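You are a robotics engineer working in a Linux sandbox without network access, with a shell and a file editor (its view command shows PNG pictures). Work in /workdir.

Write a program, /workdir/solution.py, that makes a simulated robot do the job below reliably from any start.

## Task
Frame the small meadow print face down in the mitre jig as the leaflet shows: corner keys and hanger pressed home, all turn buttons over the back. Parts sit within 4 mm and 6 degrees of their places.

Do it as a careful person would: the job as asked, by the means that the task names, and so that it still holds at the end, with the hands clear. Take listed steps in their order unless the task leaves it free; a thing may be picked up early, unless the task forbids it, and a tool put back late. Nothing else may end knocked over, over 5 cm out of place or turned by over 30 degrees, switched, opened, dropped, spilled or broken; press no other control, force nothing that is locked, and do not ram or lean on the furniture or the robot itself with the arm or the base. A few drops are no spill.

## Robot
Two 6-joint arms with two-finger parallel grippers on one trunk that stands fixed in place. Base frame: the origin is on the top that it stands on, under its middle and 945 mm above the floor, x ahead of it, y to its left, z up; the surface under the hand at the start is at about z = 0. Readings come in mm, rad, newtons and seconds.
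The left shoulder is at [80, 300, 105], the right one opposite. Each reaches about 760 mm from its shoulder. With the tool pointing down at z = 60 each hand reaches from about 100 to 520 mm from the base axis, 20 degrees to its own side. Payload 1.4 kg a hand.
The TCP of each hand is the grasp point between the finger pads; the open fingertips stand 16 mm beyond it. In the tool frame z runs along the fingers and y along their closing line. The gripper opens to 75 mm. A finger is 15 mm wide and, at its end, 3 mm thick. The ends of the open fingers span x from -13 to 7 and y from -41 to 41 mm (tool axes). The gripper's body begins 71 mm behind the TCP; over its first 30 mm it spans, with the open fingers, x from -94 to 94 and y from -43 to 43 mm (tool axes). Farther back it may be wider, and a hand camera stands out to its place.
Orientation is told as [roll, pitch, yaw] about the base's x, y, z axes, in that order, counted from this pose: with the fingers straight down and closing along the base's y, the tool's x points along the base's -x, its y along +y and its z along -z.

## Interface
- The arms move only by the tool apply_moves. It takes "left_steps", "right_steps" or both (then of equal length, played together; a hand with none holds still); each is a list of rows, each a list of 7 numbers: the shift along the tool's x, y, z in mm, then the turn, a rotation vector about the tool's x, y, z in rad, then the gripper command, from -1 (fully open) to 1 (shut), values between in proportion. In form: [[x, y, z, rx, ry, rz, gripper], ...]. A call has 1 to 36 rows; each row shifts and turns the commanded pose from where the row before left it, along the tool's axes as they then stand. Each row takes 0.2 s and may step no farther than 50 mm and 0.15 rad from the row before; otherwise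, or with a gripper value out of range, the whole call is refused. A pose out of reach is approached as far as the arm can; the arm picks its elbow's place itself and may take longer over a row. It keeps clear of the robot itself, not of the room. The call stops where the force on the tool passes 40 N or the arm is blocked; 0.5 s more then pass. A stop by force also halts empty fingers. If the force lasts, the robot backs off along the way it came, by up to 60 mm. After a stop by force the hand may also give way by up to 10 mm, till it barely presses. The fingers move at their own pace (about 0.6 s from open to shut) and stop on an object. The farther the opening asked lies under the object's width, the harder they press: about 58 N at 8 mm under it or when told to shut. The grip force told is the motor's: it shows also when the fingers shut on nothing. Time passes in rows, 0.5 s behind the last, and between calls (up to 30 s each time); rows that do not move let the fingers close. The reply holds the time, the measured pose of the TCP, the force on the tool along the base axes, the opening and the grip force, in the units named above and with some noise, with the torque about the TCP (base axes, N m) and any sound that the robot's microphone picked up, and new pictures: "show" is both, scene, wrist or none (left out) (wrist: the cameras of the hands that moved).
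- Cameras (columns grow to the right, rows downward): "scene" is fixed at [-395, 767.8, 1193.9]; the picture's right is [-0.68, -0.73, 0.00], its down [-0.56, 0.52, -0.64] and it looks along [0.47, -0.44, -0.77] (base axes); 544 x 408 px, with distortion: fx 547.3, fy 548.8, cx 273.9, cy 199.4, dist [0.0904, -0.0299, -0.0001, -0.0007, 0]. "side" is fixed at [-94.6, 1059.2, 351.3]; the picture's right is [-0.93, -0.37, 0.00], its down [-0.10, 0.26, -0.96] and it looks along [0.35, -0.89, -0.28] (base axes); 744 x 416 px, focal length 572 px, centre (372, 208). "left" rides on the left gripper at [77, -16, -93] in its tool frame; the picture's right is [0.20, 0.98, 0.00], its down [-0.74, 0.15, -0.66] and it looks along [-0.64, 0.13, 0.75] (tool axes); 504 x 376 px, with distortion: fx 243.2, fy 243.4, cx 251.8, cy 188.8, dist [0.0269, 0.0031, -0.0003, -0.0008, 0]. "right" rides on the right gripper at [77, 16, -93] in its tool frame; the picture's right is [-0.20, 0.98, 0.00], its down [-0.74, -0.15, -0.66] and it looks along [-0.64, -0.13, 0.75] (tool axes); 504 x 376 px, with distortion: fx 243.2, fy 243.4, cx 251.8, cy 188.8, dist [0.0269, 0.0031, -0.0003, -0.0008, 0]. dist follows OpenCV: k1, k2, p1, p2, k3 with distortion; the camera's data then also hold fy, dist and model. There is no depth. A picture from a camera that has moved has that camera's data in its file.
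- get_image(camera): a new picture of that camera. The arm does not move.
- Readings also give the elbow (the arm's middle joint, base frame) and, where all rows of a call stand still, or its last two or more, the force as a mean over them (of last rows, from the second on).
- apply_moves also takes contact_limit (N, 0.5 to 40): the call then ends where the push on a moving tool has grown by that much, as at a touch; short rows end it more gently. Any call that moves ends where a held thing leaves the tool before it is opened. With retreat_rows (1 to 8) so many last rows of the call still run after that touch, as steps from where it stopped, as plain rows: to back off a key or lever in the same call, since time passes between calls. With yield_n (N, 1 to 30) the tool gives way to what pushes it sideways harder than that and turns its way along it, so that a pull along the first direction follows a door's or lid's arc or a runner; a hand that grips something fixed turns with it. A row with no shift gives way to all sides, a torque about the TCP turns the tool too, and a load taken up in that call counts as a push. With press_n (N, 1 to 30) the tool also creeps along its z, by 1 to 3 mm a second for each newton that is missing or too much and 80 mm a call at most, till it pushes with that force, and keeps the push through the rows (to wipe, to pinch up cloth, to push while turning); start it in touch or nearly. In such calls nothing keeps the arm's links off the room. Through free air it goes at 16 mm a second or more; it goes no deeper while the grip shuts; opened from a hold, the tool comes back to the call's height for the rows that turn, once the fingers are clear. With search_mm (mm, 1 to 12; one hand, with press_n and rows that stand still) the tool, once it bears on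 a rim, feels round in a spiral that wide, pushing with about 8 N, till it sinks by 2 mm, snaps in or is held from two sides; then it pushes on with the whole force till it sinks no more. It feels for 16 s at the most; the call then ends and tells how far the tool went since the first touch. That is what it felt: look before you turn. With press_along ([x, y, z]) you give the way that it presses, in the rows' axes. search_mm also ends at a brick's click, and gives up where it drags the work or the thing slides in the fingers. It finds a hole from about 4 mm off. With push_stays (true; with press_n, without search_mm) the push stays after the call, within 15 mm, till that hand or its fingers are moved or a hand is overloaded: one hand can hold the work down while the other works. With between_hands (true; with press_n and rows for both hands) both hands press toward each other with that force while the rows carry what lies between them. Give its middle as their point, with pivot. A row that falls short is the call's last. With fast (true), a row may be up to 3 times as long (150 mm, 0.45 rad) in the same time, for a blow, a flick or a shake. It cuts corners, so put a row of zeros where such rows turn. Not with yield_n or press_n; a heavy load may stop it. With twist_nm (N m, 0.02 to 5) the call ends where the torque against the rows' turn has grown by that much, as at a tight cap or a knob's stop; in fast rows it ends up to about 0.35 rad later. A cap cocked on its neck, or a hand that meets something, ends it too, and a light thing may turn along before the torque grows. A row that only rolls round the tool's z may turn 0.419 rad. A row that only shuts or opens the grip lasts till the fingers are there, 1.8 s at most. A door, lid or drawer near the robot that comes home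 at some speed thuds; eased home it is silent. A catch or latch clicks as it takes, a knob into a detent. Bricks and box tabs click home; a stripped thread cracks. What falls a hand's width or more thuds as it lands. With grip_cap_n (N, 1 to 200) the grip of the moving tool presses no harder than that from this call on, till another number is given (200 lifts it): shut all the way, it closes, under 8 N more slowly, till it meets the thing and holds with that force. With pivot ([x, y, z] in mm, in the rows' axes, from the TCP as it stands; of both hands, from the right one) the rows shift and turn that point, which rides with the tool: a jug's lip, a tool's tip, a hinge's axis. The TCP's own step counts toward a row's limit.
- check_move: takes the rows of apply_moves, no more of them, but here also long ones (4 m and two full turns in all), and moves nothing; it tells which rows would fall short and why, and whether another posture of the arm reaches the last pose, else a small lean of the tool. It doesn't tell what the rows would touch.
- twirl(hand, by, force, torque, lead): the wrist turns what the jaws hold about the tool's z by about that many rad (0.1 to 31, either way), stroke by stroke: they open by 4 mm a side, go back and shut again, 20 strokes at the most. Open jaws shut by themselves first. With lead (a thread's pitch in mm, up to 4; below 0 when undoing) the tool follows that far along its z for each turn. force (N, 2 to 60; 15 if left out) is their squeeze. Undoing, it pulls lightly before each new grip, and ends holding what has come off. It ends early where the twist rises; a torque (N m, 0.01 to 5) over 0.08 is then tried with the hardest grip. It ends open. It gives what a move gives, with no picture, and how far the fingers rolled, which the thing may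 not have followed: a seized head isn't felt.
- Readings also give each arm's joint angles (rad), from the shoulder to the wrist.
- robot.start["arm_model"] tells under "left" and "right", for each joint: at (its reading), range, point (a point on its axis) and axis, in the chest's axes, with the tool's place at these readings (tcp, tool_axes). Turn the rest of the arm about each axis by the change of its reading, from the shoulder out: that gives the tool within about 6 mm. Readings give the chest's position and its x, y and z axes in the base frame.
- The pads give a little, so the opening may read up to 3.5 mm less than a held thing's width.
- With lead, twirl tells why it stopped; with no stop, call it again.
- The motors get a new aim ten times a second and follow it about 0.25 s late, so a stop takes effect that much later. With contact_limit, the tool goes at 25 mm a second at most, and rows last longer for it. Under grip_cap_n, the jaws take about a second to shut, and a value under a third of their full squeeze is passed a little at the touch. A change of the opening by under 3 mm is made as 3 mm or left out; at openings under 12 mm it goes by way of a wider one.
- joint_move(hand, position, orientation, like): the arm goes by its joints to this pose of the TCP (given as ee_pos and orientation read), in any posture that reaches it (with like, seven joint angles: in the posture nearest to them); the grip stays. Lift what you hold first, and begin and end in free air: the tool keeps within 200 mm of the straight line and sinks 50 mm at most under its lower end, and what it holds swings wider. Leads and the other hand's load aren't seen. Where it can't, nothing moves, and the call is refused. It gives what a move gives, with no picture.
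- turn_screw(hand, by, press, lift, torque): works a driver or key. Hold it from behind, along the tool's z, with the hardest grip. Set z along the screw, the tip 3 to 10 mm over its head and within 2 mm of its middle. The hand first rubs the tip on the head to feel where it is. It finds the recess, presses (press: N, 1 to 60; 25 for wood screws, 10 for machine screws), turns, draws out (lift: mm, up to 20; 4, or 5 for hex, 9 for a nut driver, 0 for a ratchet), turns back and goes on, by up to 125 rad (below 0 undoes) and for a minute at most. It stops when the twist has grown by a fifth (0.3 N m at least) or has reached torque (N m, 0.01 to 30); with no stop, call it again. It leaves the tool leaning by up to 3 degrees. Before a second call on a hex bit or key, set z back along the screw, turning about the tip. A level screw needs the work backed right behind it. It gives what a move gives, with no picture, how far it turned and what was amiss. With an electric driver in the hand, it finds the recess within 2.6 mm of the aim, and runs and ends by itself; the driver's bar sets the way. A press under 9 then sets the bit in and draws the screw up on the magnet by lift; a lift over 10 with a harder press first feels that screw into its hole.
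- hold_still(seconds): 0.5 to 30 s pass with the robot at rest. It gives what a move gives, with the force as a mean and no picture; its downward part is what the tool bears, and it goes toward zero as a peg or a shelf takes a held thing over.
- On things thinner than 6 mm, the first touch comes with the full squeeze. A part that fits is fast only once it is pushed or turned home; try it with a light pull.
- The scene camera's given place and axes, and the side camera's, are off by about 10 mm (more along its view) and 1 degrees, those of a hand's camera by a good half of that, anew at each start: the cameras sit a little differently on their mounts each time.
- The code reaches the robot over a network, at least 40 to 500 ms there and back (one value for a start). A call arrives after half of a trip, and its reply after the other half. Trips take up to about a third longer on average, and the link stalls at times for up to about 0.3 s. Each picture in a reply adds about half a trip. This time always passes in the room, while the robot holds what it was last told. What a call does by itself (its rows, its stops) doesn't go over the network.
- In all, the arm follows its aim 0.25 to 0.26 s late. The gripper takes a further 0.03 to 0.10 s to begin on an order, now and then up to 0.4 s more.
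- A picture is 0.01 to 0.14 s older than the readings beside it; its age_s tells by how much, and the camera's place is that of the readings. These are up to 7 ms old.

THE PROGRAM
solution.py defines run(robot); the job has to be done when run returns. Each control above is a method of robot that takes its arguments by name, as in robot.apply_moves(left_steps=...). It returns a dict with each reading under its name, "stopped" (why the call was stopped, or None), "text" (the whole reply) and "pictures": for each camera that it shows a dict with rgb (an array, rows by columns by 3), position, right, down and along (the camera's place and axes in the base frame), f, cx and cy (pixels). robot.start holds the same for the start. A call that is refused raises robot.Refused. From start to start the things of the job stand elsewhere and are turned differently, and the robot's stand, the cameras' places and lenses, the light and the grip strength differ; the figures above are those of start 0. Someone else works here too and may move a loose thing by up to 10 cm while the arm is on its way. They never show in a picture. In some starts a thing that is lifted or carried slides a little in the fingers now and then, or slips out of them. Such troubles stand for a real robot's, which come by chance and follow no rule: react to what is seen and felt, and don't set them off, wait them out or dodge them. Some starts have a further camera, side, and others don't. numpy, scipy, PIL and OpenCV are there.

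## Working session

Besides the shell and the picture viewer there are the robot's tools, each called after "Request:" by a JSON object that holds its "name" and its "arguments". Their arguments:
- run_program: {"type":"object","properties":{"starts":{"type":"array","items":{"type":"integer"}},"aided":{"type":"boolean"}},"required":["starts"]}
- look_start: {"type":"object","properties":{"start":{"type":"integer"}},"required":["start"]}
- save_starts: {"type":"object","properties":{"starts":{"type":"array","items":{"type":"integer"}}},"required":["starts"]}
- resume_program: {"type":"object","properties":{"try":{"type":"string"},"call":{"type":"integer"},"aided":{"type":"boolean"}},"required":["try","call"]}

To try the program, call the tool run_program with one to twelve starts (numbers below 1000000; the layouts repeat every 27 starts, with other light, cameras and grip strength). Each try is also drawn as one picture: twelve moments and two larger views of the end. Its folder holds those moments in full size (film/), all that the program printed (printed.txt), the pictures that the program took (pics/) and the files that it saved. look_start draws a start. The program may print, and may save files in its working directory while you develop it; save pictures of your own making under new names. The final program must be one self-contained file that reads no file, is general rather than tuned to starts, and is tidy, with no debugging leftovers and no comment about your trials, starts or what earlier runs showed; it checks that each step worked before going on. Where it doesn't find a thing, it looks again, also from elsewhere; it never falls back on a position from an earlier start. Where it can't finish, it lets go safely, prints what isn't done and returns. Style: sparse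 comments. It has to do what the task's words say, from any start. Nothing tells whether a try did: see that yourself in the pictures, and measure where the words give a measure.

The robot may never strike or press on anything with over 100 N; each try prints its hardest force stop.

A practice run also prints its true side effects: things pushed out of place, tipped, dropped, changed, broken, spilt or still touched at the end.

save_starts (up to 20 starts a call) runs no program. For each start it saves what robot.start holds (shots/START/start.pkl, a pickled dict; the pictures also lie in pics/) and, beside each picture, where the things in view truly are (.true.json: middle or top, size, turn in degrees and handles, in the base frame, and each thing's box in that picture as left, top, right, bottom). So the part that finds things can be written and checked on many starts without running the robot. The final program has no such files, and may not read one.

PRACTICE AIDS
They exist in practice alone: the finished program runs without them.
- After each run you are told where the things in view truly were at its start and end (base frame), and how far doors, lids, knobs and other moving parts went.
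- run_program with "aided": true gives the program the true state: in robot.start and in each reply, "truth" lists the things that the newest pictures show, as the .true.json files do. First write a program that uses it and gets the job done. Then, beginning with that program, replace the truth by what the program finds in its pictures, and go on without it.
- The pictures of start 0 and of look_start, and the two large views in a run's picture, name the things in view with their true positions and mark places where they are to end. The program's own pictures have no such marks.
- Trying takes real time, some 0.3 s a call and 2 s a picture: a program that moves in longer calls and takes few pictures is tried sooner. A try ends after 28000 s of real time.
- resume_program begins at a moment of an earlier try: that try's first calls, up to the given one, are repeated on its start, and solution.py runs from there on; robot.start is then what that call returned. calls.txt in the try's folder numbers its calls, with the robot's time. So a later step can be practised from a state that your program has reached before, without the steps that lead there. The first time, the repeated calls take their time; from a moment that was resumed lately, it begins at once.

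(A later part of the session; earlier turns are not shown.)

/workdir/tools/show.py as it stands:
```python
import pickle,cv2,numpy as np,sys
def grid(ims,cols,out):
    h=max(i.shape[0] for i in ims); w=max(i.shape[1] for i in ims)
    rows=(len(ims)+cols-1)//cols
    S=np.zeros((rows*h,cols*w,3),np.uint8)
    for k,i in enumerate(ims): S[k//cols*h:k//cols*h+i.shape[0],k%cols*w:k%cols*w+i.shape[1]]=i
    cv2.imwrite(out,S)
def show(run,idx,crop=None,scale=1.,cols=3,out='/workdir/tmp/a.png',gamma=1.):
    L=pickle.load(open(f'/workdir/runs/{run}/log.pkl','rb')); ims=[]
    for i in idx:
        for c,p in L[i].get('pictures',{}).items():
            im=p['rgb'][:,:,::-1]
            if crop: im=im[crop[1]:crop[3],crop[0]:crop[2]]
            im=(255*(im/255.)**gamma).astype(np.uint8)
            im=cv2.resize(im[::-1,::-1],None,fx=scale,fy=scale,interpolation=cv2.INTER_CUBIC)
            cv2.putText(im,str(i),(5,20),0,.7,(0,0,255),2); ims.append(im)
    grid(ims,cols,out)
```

```bash
cd /workdir && for s in 132 135; do echo == $s; grep -nE "TROUBLE|DROP|tipping|plan|home" runs/050_start$s/log.txt | cut -c1-200 | head -50; done; cat dev/x50.py; cat dev/full.py; cat src/z_dev.py
```

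```text
== 132
5:[80 p23] plan short [342.41 254.34   0.  ] 11.26 left 0 [299.8  -46.61  17.1 ] 44.87 False
8:[90 p24] DROP short 50 [344.48 252.33  87.72]
9:[91 p24] TROUBLE dropped
11:[159 p46] TROUBLE a moulding that lies on its side is out of reach
12:[261 p79] TROUBLE a moulding that lies on its side is out of reach
== 135
4:[92 p26] plan short [235.55 303.06   0.  ] 11.17 left 5 [299.8  115.06  17.1 ] 45.11 False
8:[101 p27] DROP short 50 [235.49 307.89  87.41]
9:[102 p27] TROUBLE dropped
11:[111 p30] TROUBLE a moulding that lies on its side is out of reach
14:[125 p34] TROUBLE a moulding that lies on its side is out of reach
17:[138 p38] TROUBLE a moulding that lies on its side is out of reach
20:[151 p42] TROUBLE a moulding that lies on its side is out of reach
22:[164 p46] TROUBLE a moulding that lies on its side is out of reach
25:[178 p50] TROUBLE a moulding that lies on its side is out of reach
27:[188 p53] TROUBLE a moulding that lies on its side is out of reach
31:[201 p57] TROUBLE a moulding that lies on its side is out of reach
33:[211 p60] TROUBLE a moulding that lies on its side is out of reach
35:[227 p65] TROUBLE a moulding that lies on its side is out of reach
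38:[237 p68] TROUBLE a moulding that lies on its side is out of reach
41:[253 p73] TROUBLE a moulding that lies on its side is out of reach
45:[275 p80] TROUBLE a moulding that lies on its side is out of reach
47:[286 p83] TROUBLE a moulding that lies on its side is out of reach
50:[302 p88] TROUBLE a moulding that lies on its side is out of reach
53:[315 p92] TROUBLE a moulding that lies on its side is out of reach
56:[331 p97] TROUBLE a moulding that lies on its side is out of reach
60:[344 p101] TROUBLE a moulding that lies on its side is out of reach
62:[354 p104] TROUBLE a moulding that lies on its side is out of reach
64:[364 p107] TROUBLE a moulding that lies on its side is out of reach
67:[377 p111] TROUBLE a moulding that lies on its side is out of reach
70:[390 p115] TROUBLE a moulding that lies on its side is out of reach
73:[406 p120] TROUBLE a moulding that lies on its side is out of reach
_pick = Handler.pick
_drops = Counter()
def _dropping(self, arm, thing, i):
    ok = _pick(self, arm, thing, i)
    n = sum(t.placed for t in self.things)
    if ok and thing.kind.exact and thing.kind.name in LENGTHS and _drops[n] < 1 and n % 2 == _S['par']:
        _drops[n] += 1
        a = _S['rng'].choice([-50, -45, 45, 50])
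        with suppress(Failed): arm.move(arm.T @ turn(x=a))
        say('DROP', thing.kind.name, a, arm.T[:3, 3]); arm.fingers(60)
        raise Slipped('dropped')
    return ok
Handler.pick = _dropping
def small(job):
    job.find_rack(); job.search({'key': 4, 'hanger': 1}, job.jig[:3, 3] + [-40, -300, 0])
    for thing in job.named(*SMALL):
        try:
            costs = job.grips(thing, thing.T); arm, i = min(costs, key=costs.get)
            if not job.pick(arm, thing, i): continue
            a = _S['rng'].choice([0, 0, 10, -10]); arm.move(arm.T @ turn(y=a))
            arm.fingers(50); arm.load = None; job.call('hold_still', seconds=1)
            say('DROP', thing.kind.name, i, a, arm.T[:3, 3])
            arm.gap = OPEN; job.look(arm); job.close_look(thing.T[:3, 3], (-40, 40))
        except Failed as e: say('TROUBLE', e)
def body(job):
    _S['most'] = 130; _S['rng'] = np.random.default_rng(int(abs(job.reply['left_ee_pos'][0]) * 10)); _S['par'] = _S['rng'].integers(2)
    job.calibrate(); checkpoint(job, 'cal')
    try: job.lay_mouldings(); print('laid')
    finally: checkpoint(job, 'laid')
    small(job)
def run(robot): dev_run(robot, Framer, body)
def body(job):
    _S['most'] = _S['pics'] + 200
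    steps = ['calibrate', 'lay_mouldings', 'set_keys', 'lay_sheets', 'turn_buttons', 'mount_hanger']
    job.done = getattr(job, 'done', [])
    try:
        for name in steps:
            if name in job.done: continue
            getattr(job, name)(); job.done.append(name); checkpoint(job, name)
        print('DONE')
    finally:
        say('leaving'); say(traceback.format_exc())
        for arm in job.arms: job.withdraw(arm)
def run(robot): dev_run(robot, Framer, body)
# ---------------------------------------------------------------- development harness
import pickle, glob, os, io, traceback, time as _time
np.set_printoptions(precision=2, suppress=True, linewidth=170)
_log = open('log.txt', 'w', buffering=1)
_S = dict(calls=0, pics=0, job=None)
def say(*a): print(f"[{_S['calls']} p{_S['pics']}]", *[round(x, 2) if isinstance(x, float) else x for x in a], file=_log)
def tw(T): return untwist(T) * [1, 1, 1, 57.3, 57.3, 57.3]
class _Proxy:
    def __init__(s, r): s.r = r; s.start = r.start; s.Refused = r.Refused
    def __getattr__(s, n):
        f = getattr(s.r, n)
        def g(**k):
            _S['calls'] += 1
            try: r = f(**k)
            except s.Refused as e:
                say('REFUSED', n, e); raise
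            odd = {a: b for a, b in r.items() if b and not any(w in a for w in ('ee_pos', 'orientation', 'force', 'torque', 'opening', 'joint', 'elbow', 'chest', 'text', 'time', 'pictures', 'truth', 'head'))}
            if odd: say('ODD', n, {a: b for a, b in k.items() if 'steps' not in a}, str(odd)[:400])
            return r
        return g
_look = Arm.look
def _logged_look(self):
    pic = _look(self); _S['pics'] += 1
    if _S['pics'] > _S.get('most', 999): raise RuntimeError('too many pictures')
    d = dict(pic.data); d['rgb'] = cv2.imencode('.png', d['rgb'])[1]
    with open('pics.pkl', 'ab') as f: pickle.dump((_S['pics'], self.side, d, pic.mount, pic.opening, pic.T, self.q, self.way), f)
    return pic
Arm.look = _logged_look
class _Keep:
    def __init__(s, data): s.data = data
class _P(pickle.Pickler):
    def persistent_id(s, o):
        if isinstance(o, _Proxy): return 'robot'
        if isinstance(o, type) and globals().get(o.__name__) is o and o.__module__ == _P.__module__: return o.__name__
        if isinstance(o, Kind): return ('kind', o.name)
def checkpoint(job, name):
    job.call('hold_still', seconds=.5)
    for a in job.arms: a.picture = _Keep(a.picture.data)
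    with open(f"ck_{job.reply['time']:.1f}.pkl", 'wb') as f: _P(f).dump((job, _S['calls']))
    say('CHECKPOINT', name, 't', job.reply['time'])
def restore(robot):
    def load(p):
        u = pickle.Unpickler(open(p, 'rb')); u.persistent_load = lambda k: robot if k == 'robot' else KINDS[k[1]] if isinstance(k, tuple) else globals().get(k)
        return u.load()
    if 'FROM' in globals():
        job, n = load('/workdir/runs/' + FROM); job.call('hold_still', seconds=.5)
        for a in job.arms: a.aim, a.aim_known = a.read, False
        return job
    for p in sorted(glob.glob("/workdir/runs/*/ck_*.pkl"))[::-1]:
        if abs(float(p.split('ck_')[1][:-4]) - robot.start['time']) > 2.5: continue
        job, n = load(p)
        if 'left_ee_pos' not in robot.start or norm(np.array(job.reply['left_ee_pos']) - robot.start['left_ee_pos']) + norm(np.array(job.reply['right_ee_pos']) - robot.start['right_ee_pos']) < 2:
            _S['calls'] = n; say('restored', p); return job
    raise RuntimeError('no checkpoint at %s' % robot.start['time'])
def dev_run(robot, cls, body):
    robot = _Proxy(robot); t = _time.time(); c = _time.process_time()
    job = restore(robot) if robot.start['time'] > 0 else cls(robot)
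    _S['job'] = job
    try: body(job)
    except Exception:
        say(traceback.format_exc()); print(traceback.format_exc().strip().split(chr(10))[-1][-100:])
    say('END real', _time.time() - t, 'cpu', _time.process_time() - c)
```

```bash
cd /workdir && cat src/g_things.py src/d_models.py
```

```text
# ---------------------------------------------------------------- finding the loose parts

class Kind:
    """A sort of part: its looks, its extent, and its grasps; the rough ones only get it out of a tight spot."""

    def __init__(self, name, shape, extent, balls, width, grasps, rough=(), turns=(0,)):
        self.name, self.shape, self.extent, self.balls, self.width, self.turns = name, shape, extent, balls, width, turns
        self.grasps, self.exact = [*grasps, *rough], len(grasps)


class Thing:
    def __init__(self, kind, T, score=0.):
        self.kind, self.T, self.score, self.placed = kind, T, score, False

    def box(self):
        return box(self.T, *self.kind.extent)

    @property
    def middle(self):
        return inv(self.box()[0])[:3, 3]

    def distance(self, p):
        return box_gaps(np.array([[*p, 0]]), [self.box()])[0]


def grasp(x, y, z, heading, pitch, roll=0.):
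    """Tool pose on a part, with the fingers' lowest corner at height z."""
    return downward((x, y, z + 5.7 * abs(np.sin(rad(pitch)))), heading, pitch) @ turn(x=roll) @ shift(z=-TIP)


def rough_grasps(z):
    return [(2 + abs(pitch) / 15 + 3 * (heading % 90 > 0), grasp(0, 0, z, heading, pitch))
            for heading in range(0, 360, 18) for pitch in (0, 18, 35, 50, -20)]


def moulding_kind(name):
    half = LENGTHS[name] / 2
    balls = np.vstack([beads([(14 - half, 0, 11), (half - 14, 0, 11)], 15, 14), beads([(3 - half, -12, 11), (half - 3, -12, 11)], 5, 60)])
    grasps = [(abs(x) / 20 + (pitch / 14) ** 2, grasp(x, -3, 10.5, heading, pitch))
              for x in (0, 22, -22, 40, -40) for heading in (0, 180) for pitch in (0, 12, 25, 40, -10)]
    rough = [(4 + abs(x) / 30 + pitch / 15 + abs(roll) / 5, grasp(x, -3, 9, heading, pitch, roll))
             for x in (half - 27, 0, 27 - half) for heading in (0, 180) for pitch in (0, 20, 35, 46) for roll in (0, 16, -16)]
    return Kind(name, MOULDINGS[name], (-half, half, -15, 15, 0, DEPTH), balls, 24., grasps, rough)


def side_kind(kind, lie):
    """A moulding in the frame of its lie on one side, where it is held by its face and back, beside the buttons."""
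    half = kind.extent[1]
    grasps = [(abs(pitch) / 12, grasp(x, 0, 13, heading, pitch))
              for x in ((8,) if kind.name == 'long' else (-28, 44)) for heading in (0, 180) for pitch in (0, 12, 25, 38, -10)]
    return Kind(kind.name, Shape().join(kind.shape, inv(lie)), (-half, half, -11, 11, 0, 30), moved(inv(lie), kind.balls), DEPTH, (), grasps)


def edge_grasp(name, x, y, direction):
    """Tool pose that pinches a sheet at this point of its edge, the fingers pointing this way in its plane."""
    return flat(x, y, THICKNESS[name] / 2, direction) @ pose(R=np.array([[0., 0, 1], [-1, 0, 0], [0, -1, 0]])) @ shift(z=BITE - TIP)


def sheet_kind(name):
    w, h = SHEET
    outline = ring(rect(-w, w, -h, h, 6), 1)
    balls = np.vstack([beads(outline + outline[:1], 8, 20), beads([(0, -45, 1), (0, 45, 1)], 8, 50)])
    grasps = [(abs(y + 35) / 40 + pitch / 15 + max(0, 2 * pitch + .6 * y - 35) / 3, edge_grasp(name, w, y, 180 + pitch))
              for y in (-76, -62, -35, -22) for pitch in (0, 12, 22, 30, 38, 44, 50)]
    return Kind(name, SHEETS[name], (-w, w, -h, h, 0, THICKNESS[name]), balls, THICKNESS[name], grasps)


BITE = 17.
SMALL = 'key', 'hanger'
KINDS = {name: moulding_kind(name) for name in LENGTHS} | {name: sheet_kind(name) for name in THICKNESS}
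KINDS['key'] = Kind('key', KEY, (-10, 10, -6, 6, 0, 16), beads([(-5, 0, 7), (5, 0, 7)], 7, 10), 20.,
                    [(abs(pitch) / 10, grasp(0, 0, 8, heading, pitch)) for heading in (90, -90) for pitch in (0, 10, 22, 35, -10)],
                    rough_grasps(6), (0, 180))
KINDS['hanger'] = Kind('hanger', HANGER, (-9, 28, -9, 9, 0, 9), beads([(0, 0, 7), (20, 0, 7)], 8, 10), 18.,
                       [((pitch / 10) ** 2, grasp(0, 0, 1, 0, pitch)) for pitch in (0, 10, 20, 30, -10)], rough_grasps(3))


def lying(T, level):
    return flat(T[0, 3], T[1, 3], level, yaw_of(T))


def resting(shape, roll):
    """Pose of a shape that lies on the ground, rolled by this angle."""
    points = app(turn(x=roll), shape.edges[:, 0])
    body = points[shape.kinds == shape.kinds[0]]
    return shift(0, -(body[:, 1].min() + body[:, 1].max()) / 2, -points[:, 2].min()) @ turn(x=roll)


def spot_mouldings(pics, jig, placed, fallen, cell=2.5):
    """Loose mouldings in these pictures: a match of their footprints in a view from above, then of their outlines."""
    X, Y = np.meshgrid(np.arange(-40, 660, cell), np.arange(-720, 880, cell), indexing='ij')
    on_jig = (abs(app(inv(jig), np.stack([X, Y, X * 0], -1))[..., :2]) < [108, 135]).all(-1)
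    level, total, count = on_jig * (JIG_LEVEL + PLATE_TOP), np.zeros(X.shape), np.zeros(X.shape)
    for pic in pics:
        seen = np.minimum(*[pic.read('solid', np.stack([X, Y, level + z], -1)) for z in (3, 18)])
        weight = ~np.isnan(seen) / (1 + (np.hypot(X - pic.T[0, 3], Y - pic.T[1, 3]) / 200) ** 4)
        total, count = total + weight * np.nan_to_num(seen - .5), count + weight
    top = (total / (count + .01)).astype(np.float32)
    u, v = np.meshgrid(*[np.arange(-56, 57) * cell] * 2, indexing='ij')
    guesses = []
    for name, length in LENGTHS.items():
        scores = []
        for yaw in rad(np.arange(0, 180, 4)):
            along, across = abs(u * np.cos(yaw) + v * np.sin(yaw)) - length / 2, abs(v * np.cos(yaw) - u * np.sin(yaw))
            parts = (along < -20) & (across < 9), (along < -20) & (across > 18) & (across < 26), (along > 0) & (along < 18) & (across < 12)
            kernel = sum(w * part / part.sum() for w, part in zip((1.2, -.5, -.3), parts))
            scores.append(cv2.filter2D(top, -1, kernel.astype(np.float32), borderType=cv2.BORDER_CONSTANT))
        best, yaws = np.max(scores, 0), np.argmax(scores, 0) * 4.
        for i, j in np.argwhere((best > .42) & (best == cv2.dilate(best, np.ones((9, 9))))):
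            guesses.append((best[i, j], KINDS[name], flat(X[i, j], Y[i, j], level[i, j], yaws[i, j])))
    found = list(placed)
    for _, kind, T in sorted(guesses, key=lambda g: -g[0])[:24]:
        if any(thing.distance(T[:3, 3]) < 3 for thing in found):
            continue
        others = [(thing.kind.shape, thing.T) for thing in found]
        near = sorted((pic for pic in pics if pic.pixels(app(T, [(x, 0, 10) for x in (-80, -40, 0, 40, 80)]))[1].sum() > 1),
                      key=lambda pic: norm(pic.T[:3, 3] - T[:3, 3]))[:3]
        lies = [shift(y=3)] + [resting(kind.shape, roll) for roll in (90, 142, -113) if fallen]
        for slack in [(6, 4, 6)] if T[2, 3] else [(1, .5, .5), (6, 4, 6)][:1 + fallen]:
            fit = max((Fit(near, kind.shape.among(S, others), S, [10, 5, *slack, 4], (10, 6, 4, 2))
                       for lie in lies for S in (T @ lie, T @ turn(z=180) @ lie)), key=lambda fit: fit.share)
            fit = best_fit(near, kind.shape.among(fit.T, others), [fit.T @ shift(x) for x in (0, 6, -6)], [5, 2, *slack, 1], good=.7)
            if fit.share > .62:
                break
        beyond = app(fit.T, [[(a * (kind.extent[1] + 6), -6, z) for z in (2, 11, 20)] for a in (1, -1)])
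        ends = np.any([pic.read('solid', beyond) < .2 for pic in pics], (0, 2)) | [any(t.distance(p) < 4 for t in placed) for p in beyond[:, 0]]
        if fit.share > (.62 if fit.T[2, 2] < .7 else .5) and fit.count > 60 and ends.all():
            found.append(Thing(kind, fit.T if T[2, 3] or fallen else lying(fit.T, 0), fit.share * fit.count ** .5))
    return found[len(placed):]


def brass_patches(pic, ground):
    """Middles of the brass-coloured patches that are about as large as a key or a hanger."""
    for blob in pic.blobs('brass', 25):
        level = ground(pic, blob.mean(0))
        if level is not None:
            middle = pic.on_level(blob.mean(0), level + 7)
            distance = norm(middle - pic.T[:3, 3])
            if distance < 560 and 80 < len(blob) * (distance / pic.f[0]) ** 2 / norm(pic.ray(blob.mean(0))) ** 3 < 1000:
                yield middle


def spot_small(pic, middle):
    """The key or hanger that makes this patch, by its silhouette; None if neither does."""
    level, r = middle[2] - 7, int(30 * pic.f[0] / app(inv(pic.T), middle)[2])
    uv = (pic.pixels(middle[None])[0].round() + np.stack(np.meshgrid(*[np.arange(-r, r + 1, 1 + r // 25)] * 2), -1)).reshape(-1, 2)
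    uv = uv[(uv >= 0).all(1) & (uv < pic.size).all(1)]
    uv = uv[grab(pic.hidden, uv) < .5]
    labels = grab(cv2.connectedComponents((pic.maps['brass'] > .5).astype(np.uint8))[1].astype(np.float32), uv)
    close = norm(uv - pic.pixels(middle[None])[0], axis=1) < .35 * r
    D, brass = pic.ray(uv), np.isin(labels, labels[close]) & (labels > 0)
    guesses = []
    for kind in KINDS['key'], KINDS['hanger']:
        for yaw in range(0, 360 // len(kind.turns), 12):
            T = flat(middle[0], middle[1], level, yaw) @ shift(-np.mean(kind.extent[:2]) * .7)
            inside = kind.shape.seen_material(inv(pic.T) @ T, D) != 'none'
            guesses.append(((inside & brass).sum() / ((inside | brass).sum() + 1), kind, T))
    fits = [(Fit([pic], kind.shape, T, [4, 4, .5, .5, .5, 12], (5, 3, 2, 2)), kind)
            for overlap, kind, T in sorted(guesses, key=lambda g: -g[0])[:5] if overlap > .5]
    if fits:
        fit, kind = max(fits, key=lambda f: f[0].share)
        if fit.share > .7 and fit.count > 14:
            return Thing(kind, lying(fit.T, level), fit.share * fit.count ** .5)


def rack_shape(names):
    shape = Shape().join(HOLDER)
    for name in set(names) - {'glazing'}:
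        shape.join(SHEETS[name], in_rack(name))
    return shape


def spot_rack(pic, names):
    """Fit of the rack with these sheets in it, from the best match of its brown parts."""
    shape, best, guesses = rack_shape(names), None, []
    for blob in sorted(pic.blobs('solid', 350), key=len, reverse=True):
        guess = pic.on_level(blob.mean(0), 35)
        if 200 < guess[0] < 640 and all(norm(guess - other) > 110 for other in guesses):
            guesses.append(guess)
    for guess in guesses[:2]:
        middle, r = pic.pixels(np.array([[*guess[:2], 50.]]))[0][0], int(190 * pic.f[0] / norm(pic.T[:3, 3] - guess))
        uv = (middle + np.stack(np.meshgrid(*[np.arange(-r, r, max(3, r // 22))] * 2), -1)).reshape(-1, 2)
        uv = uv[(uv >= 0).all(1) & (uv < pic.size).all(1)]
        uv = uv[grab(pic.hidden, uv) < .5] if len(uv) else uv
        if len(uv) < 200:
            continue
        D, brown = pic.ray(uv), grab(pic.maps['solid'], uv)

        def score(v):
            seen = shape.seen_material(inv(pic.T) @ flat(v[0], v[1], 0, v[2]), D)
            return np.where((seen == 'holder') | (seen == 'back'), brown - .45, -.2 * brown * (seen != 'none')).sum()

        starts = [np.array([guess[0] + x, guess[1] + y, yaw]) for x in (-50, 0, 50) for y in range(-90, 91, 18) for yaw in (-30, -15, 0, 15, 30)]
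        for v in sorted(starts, key=score)[-3:]:
            for step in 16, 8, 8, 4, 4, 2:
                v = max((v + np.array(d) * [1.5, .7, .5] * step for d in itertools.product((0, -1, 1), repeat=3)), key=score)
            fit = Fit([pic], shape, flat(v[0], v[1], 0, v[2]), [6, 6, 2, .4, .4, 3], (9, 6, 4, 3, 2))
            best = fit if best is None or fit.count * fit.share > best.count * best.share else best
    return best if best and best.share > .55 and best.count > 150 else None


# ---------------------------------------------------------------- the kit

JIG_LEVEL = 12.
PLATE_TOP = 5.1
DEPTH, LIP = 22., 8.
LENGTHS = {'short': 178., 'long': 229.}
PIVOTS = {'short': (0.,), 'long': (-40., 40.)}
SIDES = {'right': ('short', flat(0, -99.5, 0, 0)), 'far': ('long', flat(74, 0, 0, 90)),
         'near': ('long', flat(-74, 0, 0, -90)), 'left': ('short', flat(0, 99.5, 0, 180))}
SHEET = 63.5, 89.
THICKNESS = {'glazing': 2., 'mount': 2., 'print': 2., 'foam': 5., 'back': 3.}
RACK_SLOTS = {'print': 72.9, 'glazing': 36.9, 'foam': -.5, 'mount': -35.5, 'back': -71.8}
CORNERS = [flat(a * 74.6, b * 100.1, 0, -45 * a * b) for a in (1, -1) for b in (1, -1)]


def jig_shape():
    """Origin on the jig's floor, x along its arrow."""
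    plate = (-58.6, 58.6, -84.05, 84.05)
    shape = Shape().add('blue', *prism(rect(*plate), 0, 1.6), ring(rect(*plate, 3.3), PLATE_TOP))
    for a, b in itertools.product((1, -1), repeat=2):
        for r in (a * 89.5, a * 103.5, b * 70, b * 129), (a * 44.5, a * 89.5, b * 115, b * 129):
            shape.add('blue', *prism(rect(*r), 0, 6.8), ring(rect(*r, 3.2), 10))
    for part in [(29.1, 0), (-3.4, 29.3), (-3.4, -29.3)], rect(-29.05, -3.4, -9.85, 9.85):
        shape.add('yellow', *prism(part, PLATE_TOP, PLATE_TOP + .1))
    return shape


def mitred(kind, y0, y1):
    half = LENGTHS[kind] / 2 - 15
    return [(y0 - half, y0), (half - y0, y0), (half - y1, y1), (y1 - half, y1)]


def moulding_shape(kind, buttons=True):
    """Origin under its middle, y towards the rebate."""
    shape = Shape().add('wood', *prism(mitred(kind, -15, 9), 0, DEPTH)).add('wood', *prism(mitred(kind, 9, 15), 0, LIP))
    for x in PIVOTS[kind] if buttons else ():
        shape.join(BUTTON, shift(x, 2, DEPTH))
    return shape


def key_shape():
    """Origin under its middle, x along it."""
    shape = Shape()
    for a in (1, -1):
        shape.add('brass', ring([(0, -1.9), (a * 8.7, -4.1), (a * 8.7, 4.1), (0, 1.9)], 0),
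                  *prism([(0, -3.05), (a * 9.94, -5.44), (a * 9.94, 5.44), (0, 3.05)], 3, 16))
    return shape


def sheet_shape(name):
    """Origin in the middle of its face, x towards its top, z through it to its back."""
    w, h = SHEET
    parts = [(-w, w, -h, h)] if name != 'mount' else [(-w, w, 66, h), (-w, w, -h, -66), (41.3, w, -66, 66), (-w, -41.3, -66, 66)]
    shape = Shape()
    for part in parts:
        shape.add(name, *prism(rect(*part), 0, THICKNESS[name]))
    return shape


def in_rack(name):
    return pose((0, RACK_SLOTS[name] + THICKNESS[name] / 2, 6 + SHEET[0]), np.array([[0., -1, 0], [0, 0, -1], [1, 0, 0]]))


JIG = jig_shape()
BUTTON = Shape().add('brass', *prism(rect(-4.5, 20, -4.9, 4.9), 0, 2)).add('brass', *prism(rect(8, 20, -1.5, 1.5), 2, 12))
MOULDINGS = {kind: moulding_shape(kind) for kind in LENGTHS}
LEAFLET = Shape().add('paper', *[[(x, -210, 5.5), (x, 210, 5.5), (x + 149, 210, 263.5), (x + 149, -210, 263.5)] for x in (0, .2)])
KEY = key_shape()
KEY_SLOT = Shape()
for end in 10.2, -10.2:
    KEY_SLOT.add('slot', *prism([(0, -3.4), (end, -5.75), (end, 5.75), (0, 3.4)], DEPTH, DEPTH + .1))
HOLDER = Shape().add('holder', *prism(rect(-60, 60, -94.5, 94.5), 0, 26))
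SHEETS = {name: sheet_shape(name) for name in THICKNESS}
POST, POST_AT = Shape().add('metal', *prism(circle(3.87), 4.9, 5)), 22.
HANGER = Shape().add('brass', *prism(circle(9.05), 0, 9)).add('brass', *prism(rect(6, 27.9, -7.7, 7.7), 0, 2))
HANGER.add('hole', *prism(circle(4.2), 9, 9.05)).add('hole', *prism(circle(3.95, 19.8), 2, 2.05))
```

```bash
cd /workdir && cat tools/lib.py; cat tmp/t_tip.py; cat tools/ed.py; tail -12 runs/050_start132/log.txt | cut -c1-200; sed -n 1,16p runs/050_start135/log.txt | cut -c1-200; ls runs/050_start135
```

```text
import glob,pickle,sys,json,time
sys.path[:0]=['/workdir/tools']
for _f in sorted(glob.glob('/workdir/src/[a-y]_*.py')): exec(compile(open(_f).read(),_f,'exec'))
np.set_printoptions(precision=2, suppress=True, linewidth=170)
from show import grid
def overlay(pic,items=(),scale=2,gamma=.8,box=None,flip=True,rgb=None,text=''):
    src=np.clip(pic.im if rgb is None else rgb,0,255)
    im=cv2.resize((255*(src[:,:,::-1]/255)**gamma).astype(np.uint8),None,fx=scale,fy=scale,interpolation=cv2.INTER_CUBIC)
    for shape,T in items:
        uv=shape.outline(pic,inv(pic.T)@T,gap=3/scale*1.5)[1] if isinstance(shape,Shape) else pic.pixels(app(T,shape))[0]
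        for u in (uv+.5)*scale-.5:
            if 0<=u[0]<im.shape[1]-1 and 0<=u[1]<im.shape[0]-1: im[int(u[1]+.5),int(u[0]+.5)]=(0,255,0)
    if box is not None:
        if len(box)==2:
            c=pic.pixels(np.array([box[0]],float))[0][0]; h=box[1]; c=np.clip(c,h,pic.size-h); box=[c[0]-h,c[1]-h,c[0]+h,c[1]+h]
        b=(np.array(box)*scale).astype(int); im=im[b[1]:b[3],b[0]:b[2]]
    im=np.ascontiguousarray(im[::-1,::-1] if flip else im)
    if text: cv2.putText(im,str(text),(4,18),0,.6,(0,0,255),2)
    return im
def mapview(pic):
    m=pic.maps; return (m['blue'][...,None]*[0,0,255]+m['yellow'][...,None]*[255,255,0]+m['wood'][...,None]*[200,0,0]+m['finger'][...,None]*[0,110,0]+pic.hidden[...,None]*[40,40,40]).astype(np.float32)
def qof(r,c): return joints_for(1 if c=='left' else -1,pose(r[c+'_ee_pos'],Rotation.from_euler('xyz',r[c+'_orientation']).as_matrix()@DOWN))
def oldpics(run,cal='006_start4'):
    xs,Jg,mounts,_=pickle.load(open('/workdir/tmp/cal.pkl','rb'))[cal]; L=pickle.load(open(f'/workdir/runs/{run}/log.pkl','rb')); out={}
    for i,r in enumerate(L):
        for c,d in r.get('pictures',{}).items():
            sd=1 if c=='left' else -1; q=qof(r,c)
            out[i]=Picture(d,mounts[sd],r[c+'_opening'],Calibration(sd,xs[sd]).pose(q,np.clip((q-qof(L[i-1],c))/.002,-1,1))@mounts[sd])
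    return out,Jg
def rectify(pic,T,x0,x1,y0,y1,res,gamma=.7,ticks=5):
    X,Y=np.meshgrid(np.arange(x0,x1,res),np.arange(y1,y0,-res)); uv=pic.pixels(app(T,np.stack([X,Y,0*X],-1)))[0].astype(np.float32)
    im=cv2.remap(pic.im,uv[...,0],uv[...,1],cv2.INTER_CUBIC); im=(255*(np.clip(im[:,:,::-1],0,255)/255)**gamma).astype(np.uint8)
    if ticks:
        for x in np.arange(np.ceil(x0/ticks)*ticks,x1,ticks):
            for y in np.arange(np.ceil(y0/ticks)*ticks,y1,ticks): cv2.circle(im,(int((x-x0)/res+.5),int((y1-y)/res+.5)),2 if x==0 or y==0 else 1,(0,255,0),-1)
    return im
def shapefit(make,P,names,views,reaches=(4,3,2,2),slack=(3,3,3,2,2,2),sig=2.):
    """views: [pics,T]; make(P) must keep its edges in order."""
    P=np.array(P,float); sig=np.ones(len(P))*sig
    for reach in reaches:
        S=make(P); dE=[(make(P+e*.01).edges-S.edges)/.01 for e in np.eye(len(P))]; A=np.diag(1/sig**2); B=np.zeros(len(P)); al=[]
        for v in views:
            v[1]=Fit(v[0],S,v[1],slack,(reach,reach)).T; T=v[1]; Js=[];Jp=[];R=[]
            for pic in v[0]:
                C=inv(pic.T)@T; X,uv,N,k=S.outline(pic,C,2.); k=S.kinds[k]
                if not len(X): continue
                ok,at=find_edges(pic,uv,N,k,reach); X,N,at=X[ok],N[ok],at[ok]
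                a=S.edges[:,0]; d=S.edges[:,1]-a; t=np.clip(((X[:,None]-a)*d).sum(2)/(d*d).sum(1),0,1); i=norm(a+t[...,None]*d-X[:,None],axis=2).argmin(1); t=t[np.arange(len(i)),i][:,None]
                f=lambda C,X:((pic.project(app(C,X))-at)*N).sum(1); r=f(C,X); R.append(r)
                Jp.append(np.stack([(f(C@twist(e*1e-4),X)-r)/1e-4 for e in np.eye(6)],1)); Js.append(np.stack([(f(C,X+.01*(D[i,0]*(1-t)+D[i,1]*t))-r)/.01 for D in dE],1))
            if not R: continue
            r=np.concatenate(R); w=np.sqrt(1/(1+(r/(reach/4))**2))[:,None]; Jp=np.vstack(Jp)*w; Js=np.vstack(Js)*w; s=np.r_[slack[:3],rad(slack[3:])]+1e-6
            Hp=Jp.T@Jp+np.diag(1/s**2); K=Js.T@Jp@np.linalg.inv(Hp); A+=Js.T@Js-K@Jp.T@Js; B+=Js.T@(r*w[:,0])-K@Jp.T@(r*w[:,0]); al.append(r)
        P=P-np.linalg.solve(A,B); al=np.concatenate(al)
    print(len(al),'med',np.median(abs(al)).round(3),dict(zip(names.split(),P.round(2).tolist())),'sd',np.sqrt(np.diag(np.linalg.inv(A))).round(2))
    return P
def rundir(run):
    import os
    return f'/workdir/runs/{run}' if os.path.isdir(f'/workdir/runs/{run}') else sorted(glob.glob(f'/workdir/runs/{run}*'))[0]
def loadpics(run):
    run=rundir(run); out={}
    class Lazy(dict):
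        def __getitem__(s,i):
            n,side,d,m,o,T,q,way=dict.__getitem__(s,i); d=dict(d); d['rgb']=cv2.imdecode(d['rgb'],1); p=Picture(d,m,o,T); p.side,p.q,p.way,p.data=side,q,way,d; return p
    out=Lazy()
    with open(run+'/pics.pkl','rb') as f:
        while True:
            try: x=pickle.load(f); out[x[0]]=x
            except EOFError: return out
def loadjob(run,k=-1):
    p=sorted(glob.glob(rundir(run)+'/ck_*.pkl'),key=lambda p:float(p.split('ck_')[1][:-4]))[k]
    u=pickle.Unpickler(open(p,'rb')); u.persistent_load=lambda k:KINDS[k[1]] if isinstance(k,tuple) else globals().get(k); return u.load()[0]
def sheet(run,idx,scale=.8,cols=4,gamma=.8,out='/workdir/tmp/a.png'):
    P=loadpics(run); grid([overlay(P[i],scale=scale,gamma=gamma,text=i) for i in idx if i in P],cols,out)
def truth(start):
    out=[]
    for f in glob.glob(f'/workdir/shots/{start if start<30 else start%27}/pics/*.true.json'):
        t=json.load(open(f))
        for x in (t if isinstance(t,list) else t['things']):
            k=x.get('centre')
            if not any(y['name']==x['name'] and y.get('centre')==k for y in out): out.append(x)
    return out
def rehide(p,job):
    a=job.left if p.side>0 else job.right
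    for x in job.arms: x.load=None
    p.hide(a.balls(p.q)[-14:]); return p
def near_truth(t,start):
    c=app(t.T,(np.mean(t.kind.extent[:2]),0,0)); b=min((x for x in truth(start) if 'size' in x),key=lambda x:norm(np.array(x['centre'][:2])-c[:2]))
    return b['name'],(c[:2]-b['centre'][:2]).round(1),round(wrap(yaw_of(t.T)-b['yaw']),1)
class _Keep: pass
say=lambda *a:None
tw=lambda T: (untwist(T)*[1,1,1,57.3,57.3,57.3]).round(2)
checkpoint=say
def edgeview(p,shape,T,reach,box,scale=4,gamma=.6):
    X,uv,N,k=shape.outline(p,inv(p.T)@T); ok,at=find_edges(p,uv,N,shape.kinds[k],reach)
    im=overlay(p,[],scale=scale,gamma=gamma,flip=False)
    for u,a,o in zip(uv,at,ok):
        u=((u+.5)*scale).astype(int); a=((a+.5)*scale).astype(int)
        cv2.circle(im,tuple(u),1,(0,255,0) if o else (255,0,255),-1)
        if o: cv2.line(im,tuple(u),tuple(a),(0,0,255),1)
    b=np.array(box)*scale
    return np.ascontiguousarray(im[b[1]:b[3],b[0]:b[2]][::-1,::-1])
exec(open('tools/lib.py').read())
job=loadjob('048_start118',-1); job.set_rack(flat(448,-215,0,0))
for n,s in list(SIDES.values())[:2]:
    t=Thing(KINDS[n],None); job.put(t,job.jig@s); t.placed=True
rng=np.random.default_rng(0)
for name,(x,y,z,yaw) in [('long',(329,147,17.1,78)),('long',(329,147,17.1,-102)),('short',(290,120,17.1,20)),('long',(400,450,0,0)),('short',(450,600,0,60)),('long',(300,380,0,120))]:
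  for roll in 90,142,-113:
    thing=Thing(KINDS[name],None); T=flat(x,y,z,yaw)@resting(thing.kind.shape,roll)
    side=np.sign(T[2,1]); excess=max(0,np.degrees(np.arcsin(-T[2,2]))-26)
    lie=shift(z=DEPTH/2)@turn(x=-(90+excess)*side)@shift(z=-15)
    thing.kind=side_kind(thing.kind,lie); job.put(thing,T@lie); t0=time.time()
    F=thing.T
    try:
        arm,i,end=job.tipping(thing,side,Counter())
        true=end@inv(shift(z=DEPTH/2)@turn(x=-90*side)@shift(z=-15))
        print(name,x,y,roll,'F',F[:3,3],'tilt',round(np.degrees(np.arctan2(F[2,1],F[2,2]))),arm.name,i,end[:3,3],round(yaw_of(end)),'roll',round(np.degrees(np.arctan2(true[2,1],true[2,2]))),app(true,[(0,-15,0),(0,15,0)])[:,2],round(time.time()-t0,1))
    except Failed as e: print(name,x,y,roll,e,len(job.grips(thing,thing.T)))
    job.forget(thing)
def sub(f,a,b,n=1):
    f='/workdir/src/'+f if '/' not in f else f
    s=open(f).read(); assert s.count(a)>=1,(f,a); assert n==0 or s.count(a)==n,(f,a,s.count(a)); open(f,'w').write(s.replace(a,b))
def between(f,a,b,new):
    """replaces from a (inclusive) up to b (exclusive; None: the end)"""
    f='/workdir/src/'+f if '/' not in f else f
    s=open(f).read(); assert s.count(a)==1,(f,a,s.count(a)); i=s.index(a); j=len(s) if b is None else s.index(b,i+1); open(f,'w').write(s[:i]+new+s[j:])
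         ~~~~^^^^^
  File "solution.py", line 2329, in body
    try: job.lay_mouldings(); print('laid')
         ~~~~~~~~~~~~~~~~~^^
  File "solution.py", line 1852, in lay_mouldings
    self.fit_all([(name, self.jig @ slot) for name, slot in SIDES.values()], self.lay_moulding, self.jig[:3, 3] + [0, 330, 0])
    ~~~~~~~~~~~~^^^^^^^^^^^^^^^^^^^^^^^^^^^^^^^^^^^^^^^^^^^^^^^^^^^^^^^^^^^^^^^^^^^^^^^^^^^^^^^^^^^^^^^^^^^^^^^^^^^^^^^^^^^^^^
  File "solution.py", line 1755, in fit_all
    raise Failed(f'a {goals[0][0]} could not be fitted')
<run_path>.Failed: a short could not be fitted

[350 p108] END real 1106.13 cpu 556.45
[69 p19] leaflet 0.97 [143.37   9.01 -12.     0.     0.     1.1 ]
[70 p19] CHECKPOINT cal t 123.6
[73 p20] rack 0.94 338 [ 464.41 -221.64    0.91] -4.43
[92 p26] plan short [235.55 303.06   0.  ] 11.17 left 5 [299.8  115.06  17.1 ] 45.11 False
[95 p27] anchor 1.0 254 [ 1.37  0.05  0.21  0.01 -0.03 -0.05]
[95 p27] refit 0.97 246 [-0.41 -0.25 -0.82 -0.28  0.04  0.27]
[99 p27] grip 23.1 [ 1.08 -0.1   0.39  0.07 -0.    0.04]
[101 p27] DROP short 50 [235.49 307.89  87.41]
[102 p27] TROUBLE dropped
[111 p30] anchor 0.0 0 [0. 0. 0. 0. 0. 0.]
[111 p30] TROUBLE a moulding that lies on its side is out of reach
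[116 p31] anchor 0.78 80 [ 0.57 -0.16 -0.15 -0.01 -0.01 -0.01]
[125 p34] anchor 0.0 0 [0. 0. 0. 0. 0. 0.]
[125 p34] TROUBLE a moulding that lies on its side is out of reach
[129 p35] anchor 0.96 241 [ 1.06  0.43 -0.13 -0.01 -0.02  0.01]
[138 p38] anchor 0.0 0 [0. 0. 0. 0. 0. 0.]
calls.txt
ck_1146.4.pkl
ck_123.6.pkl
film
film.png
log.txt
pics
pics.pkl
printed.txt
solution.py
```

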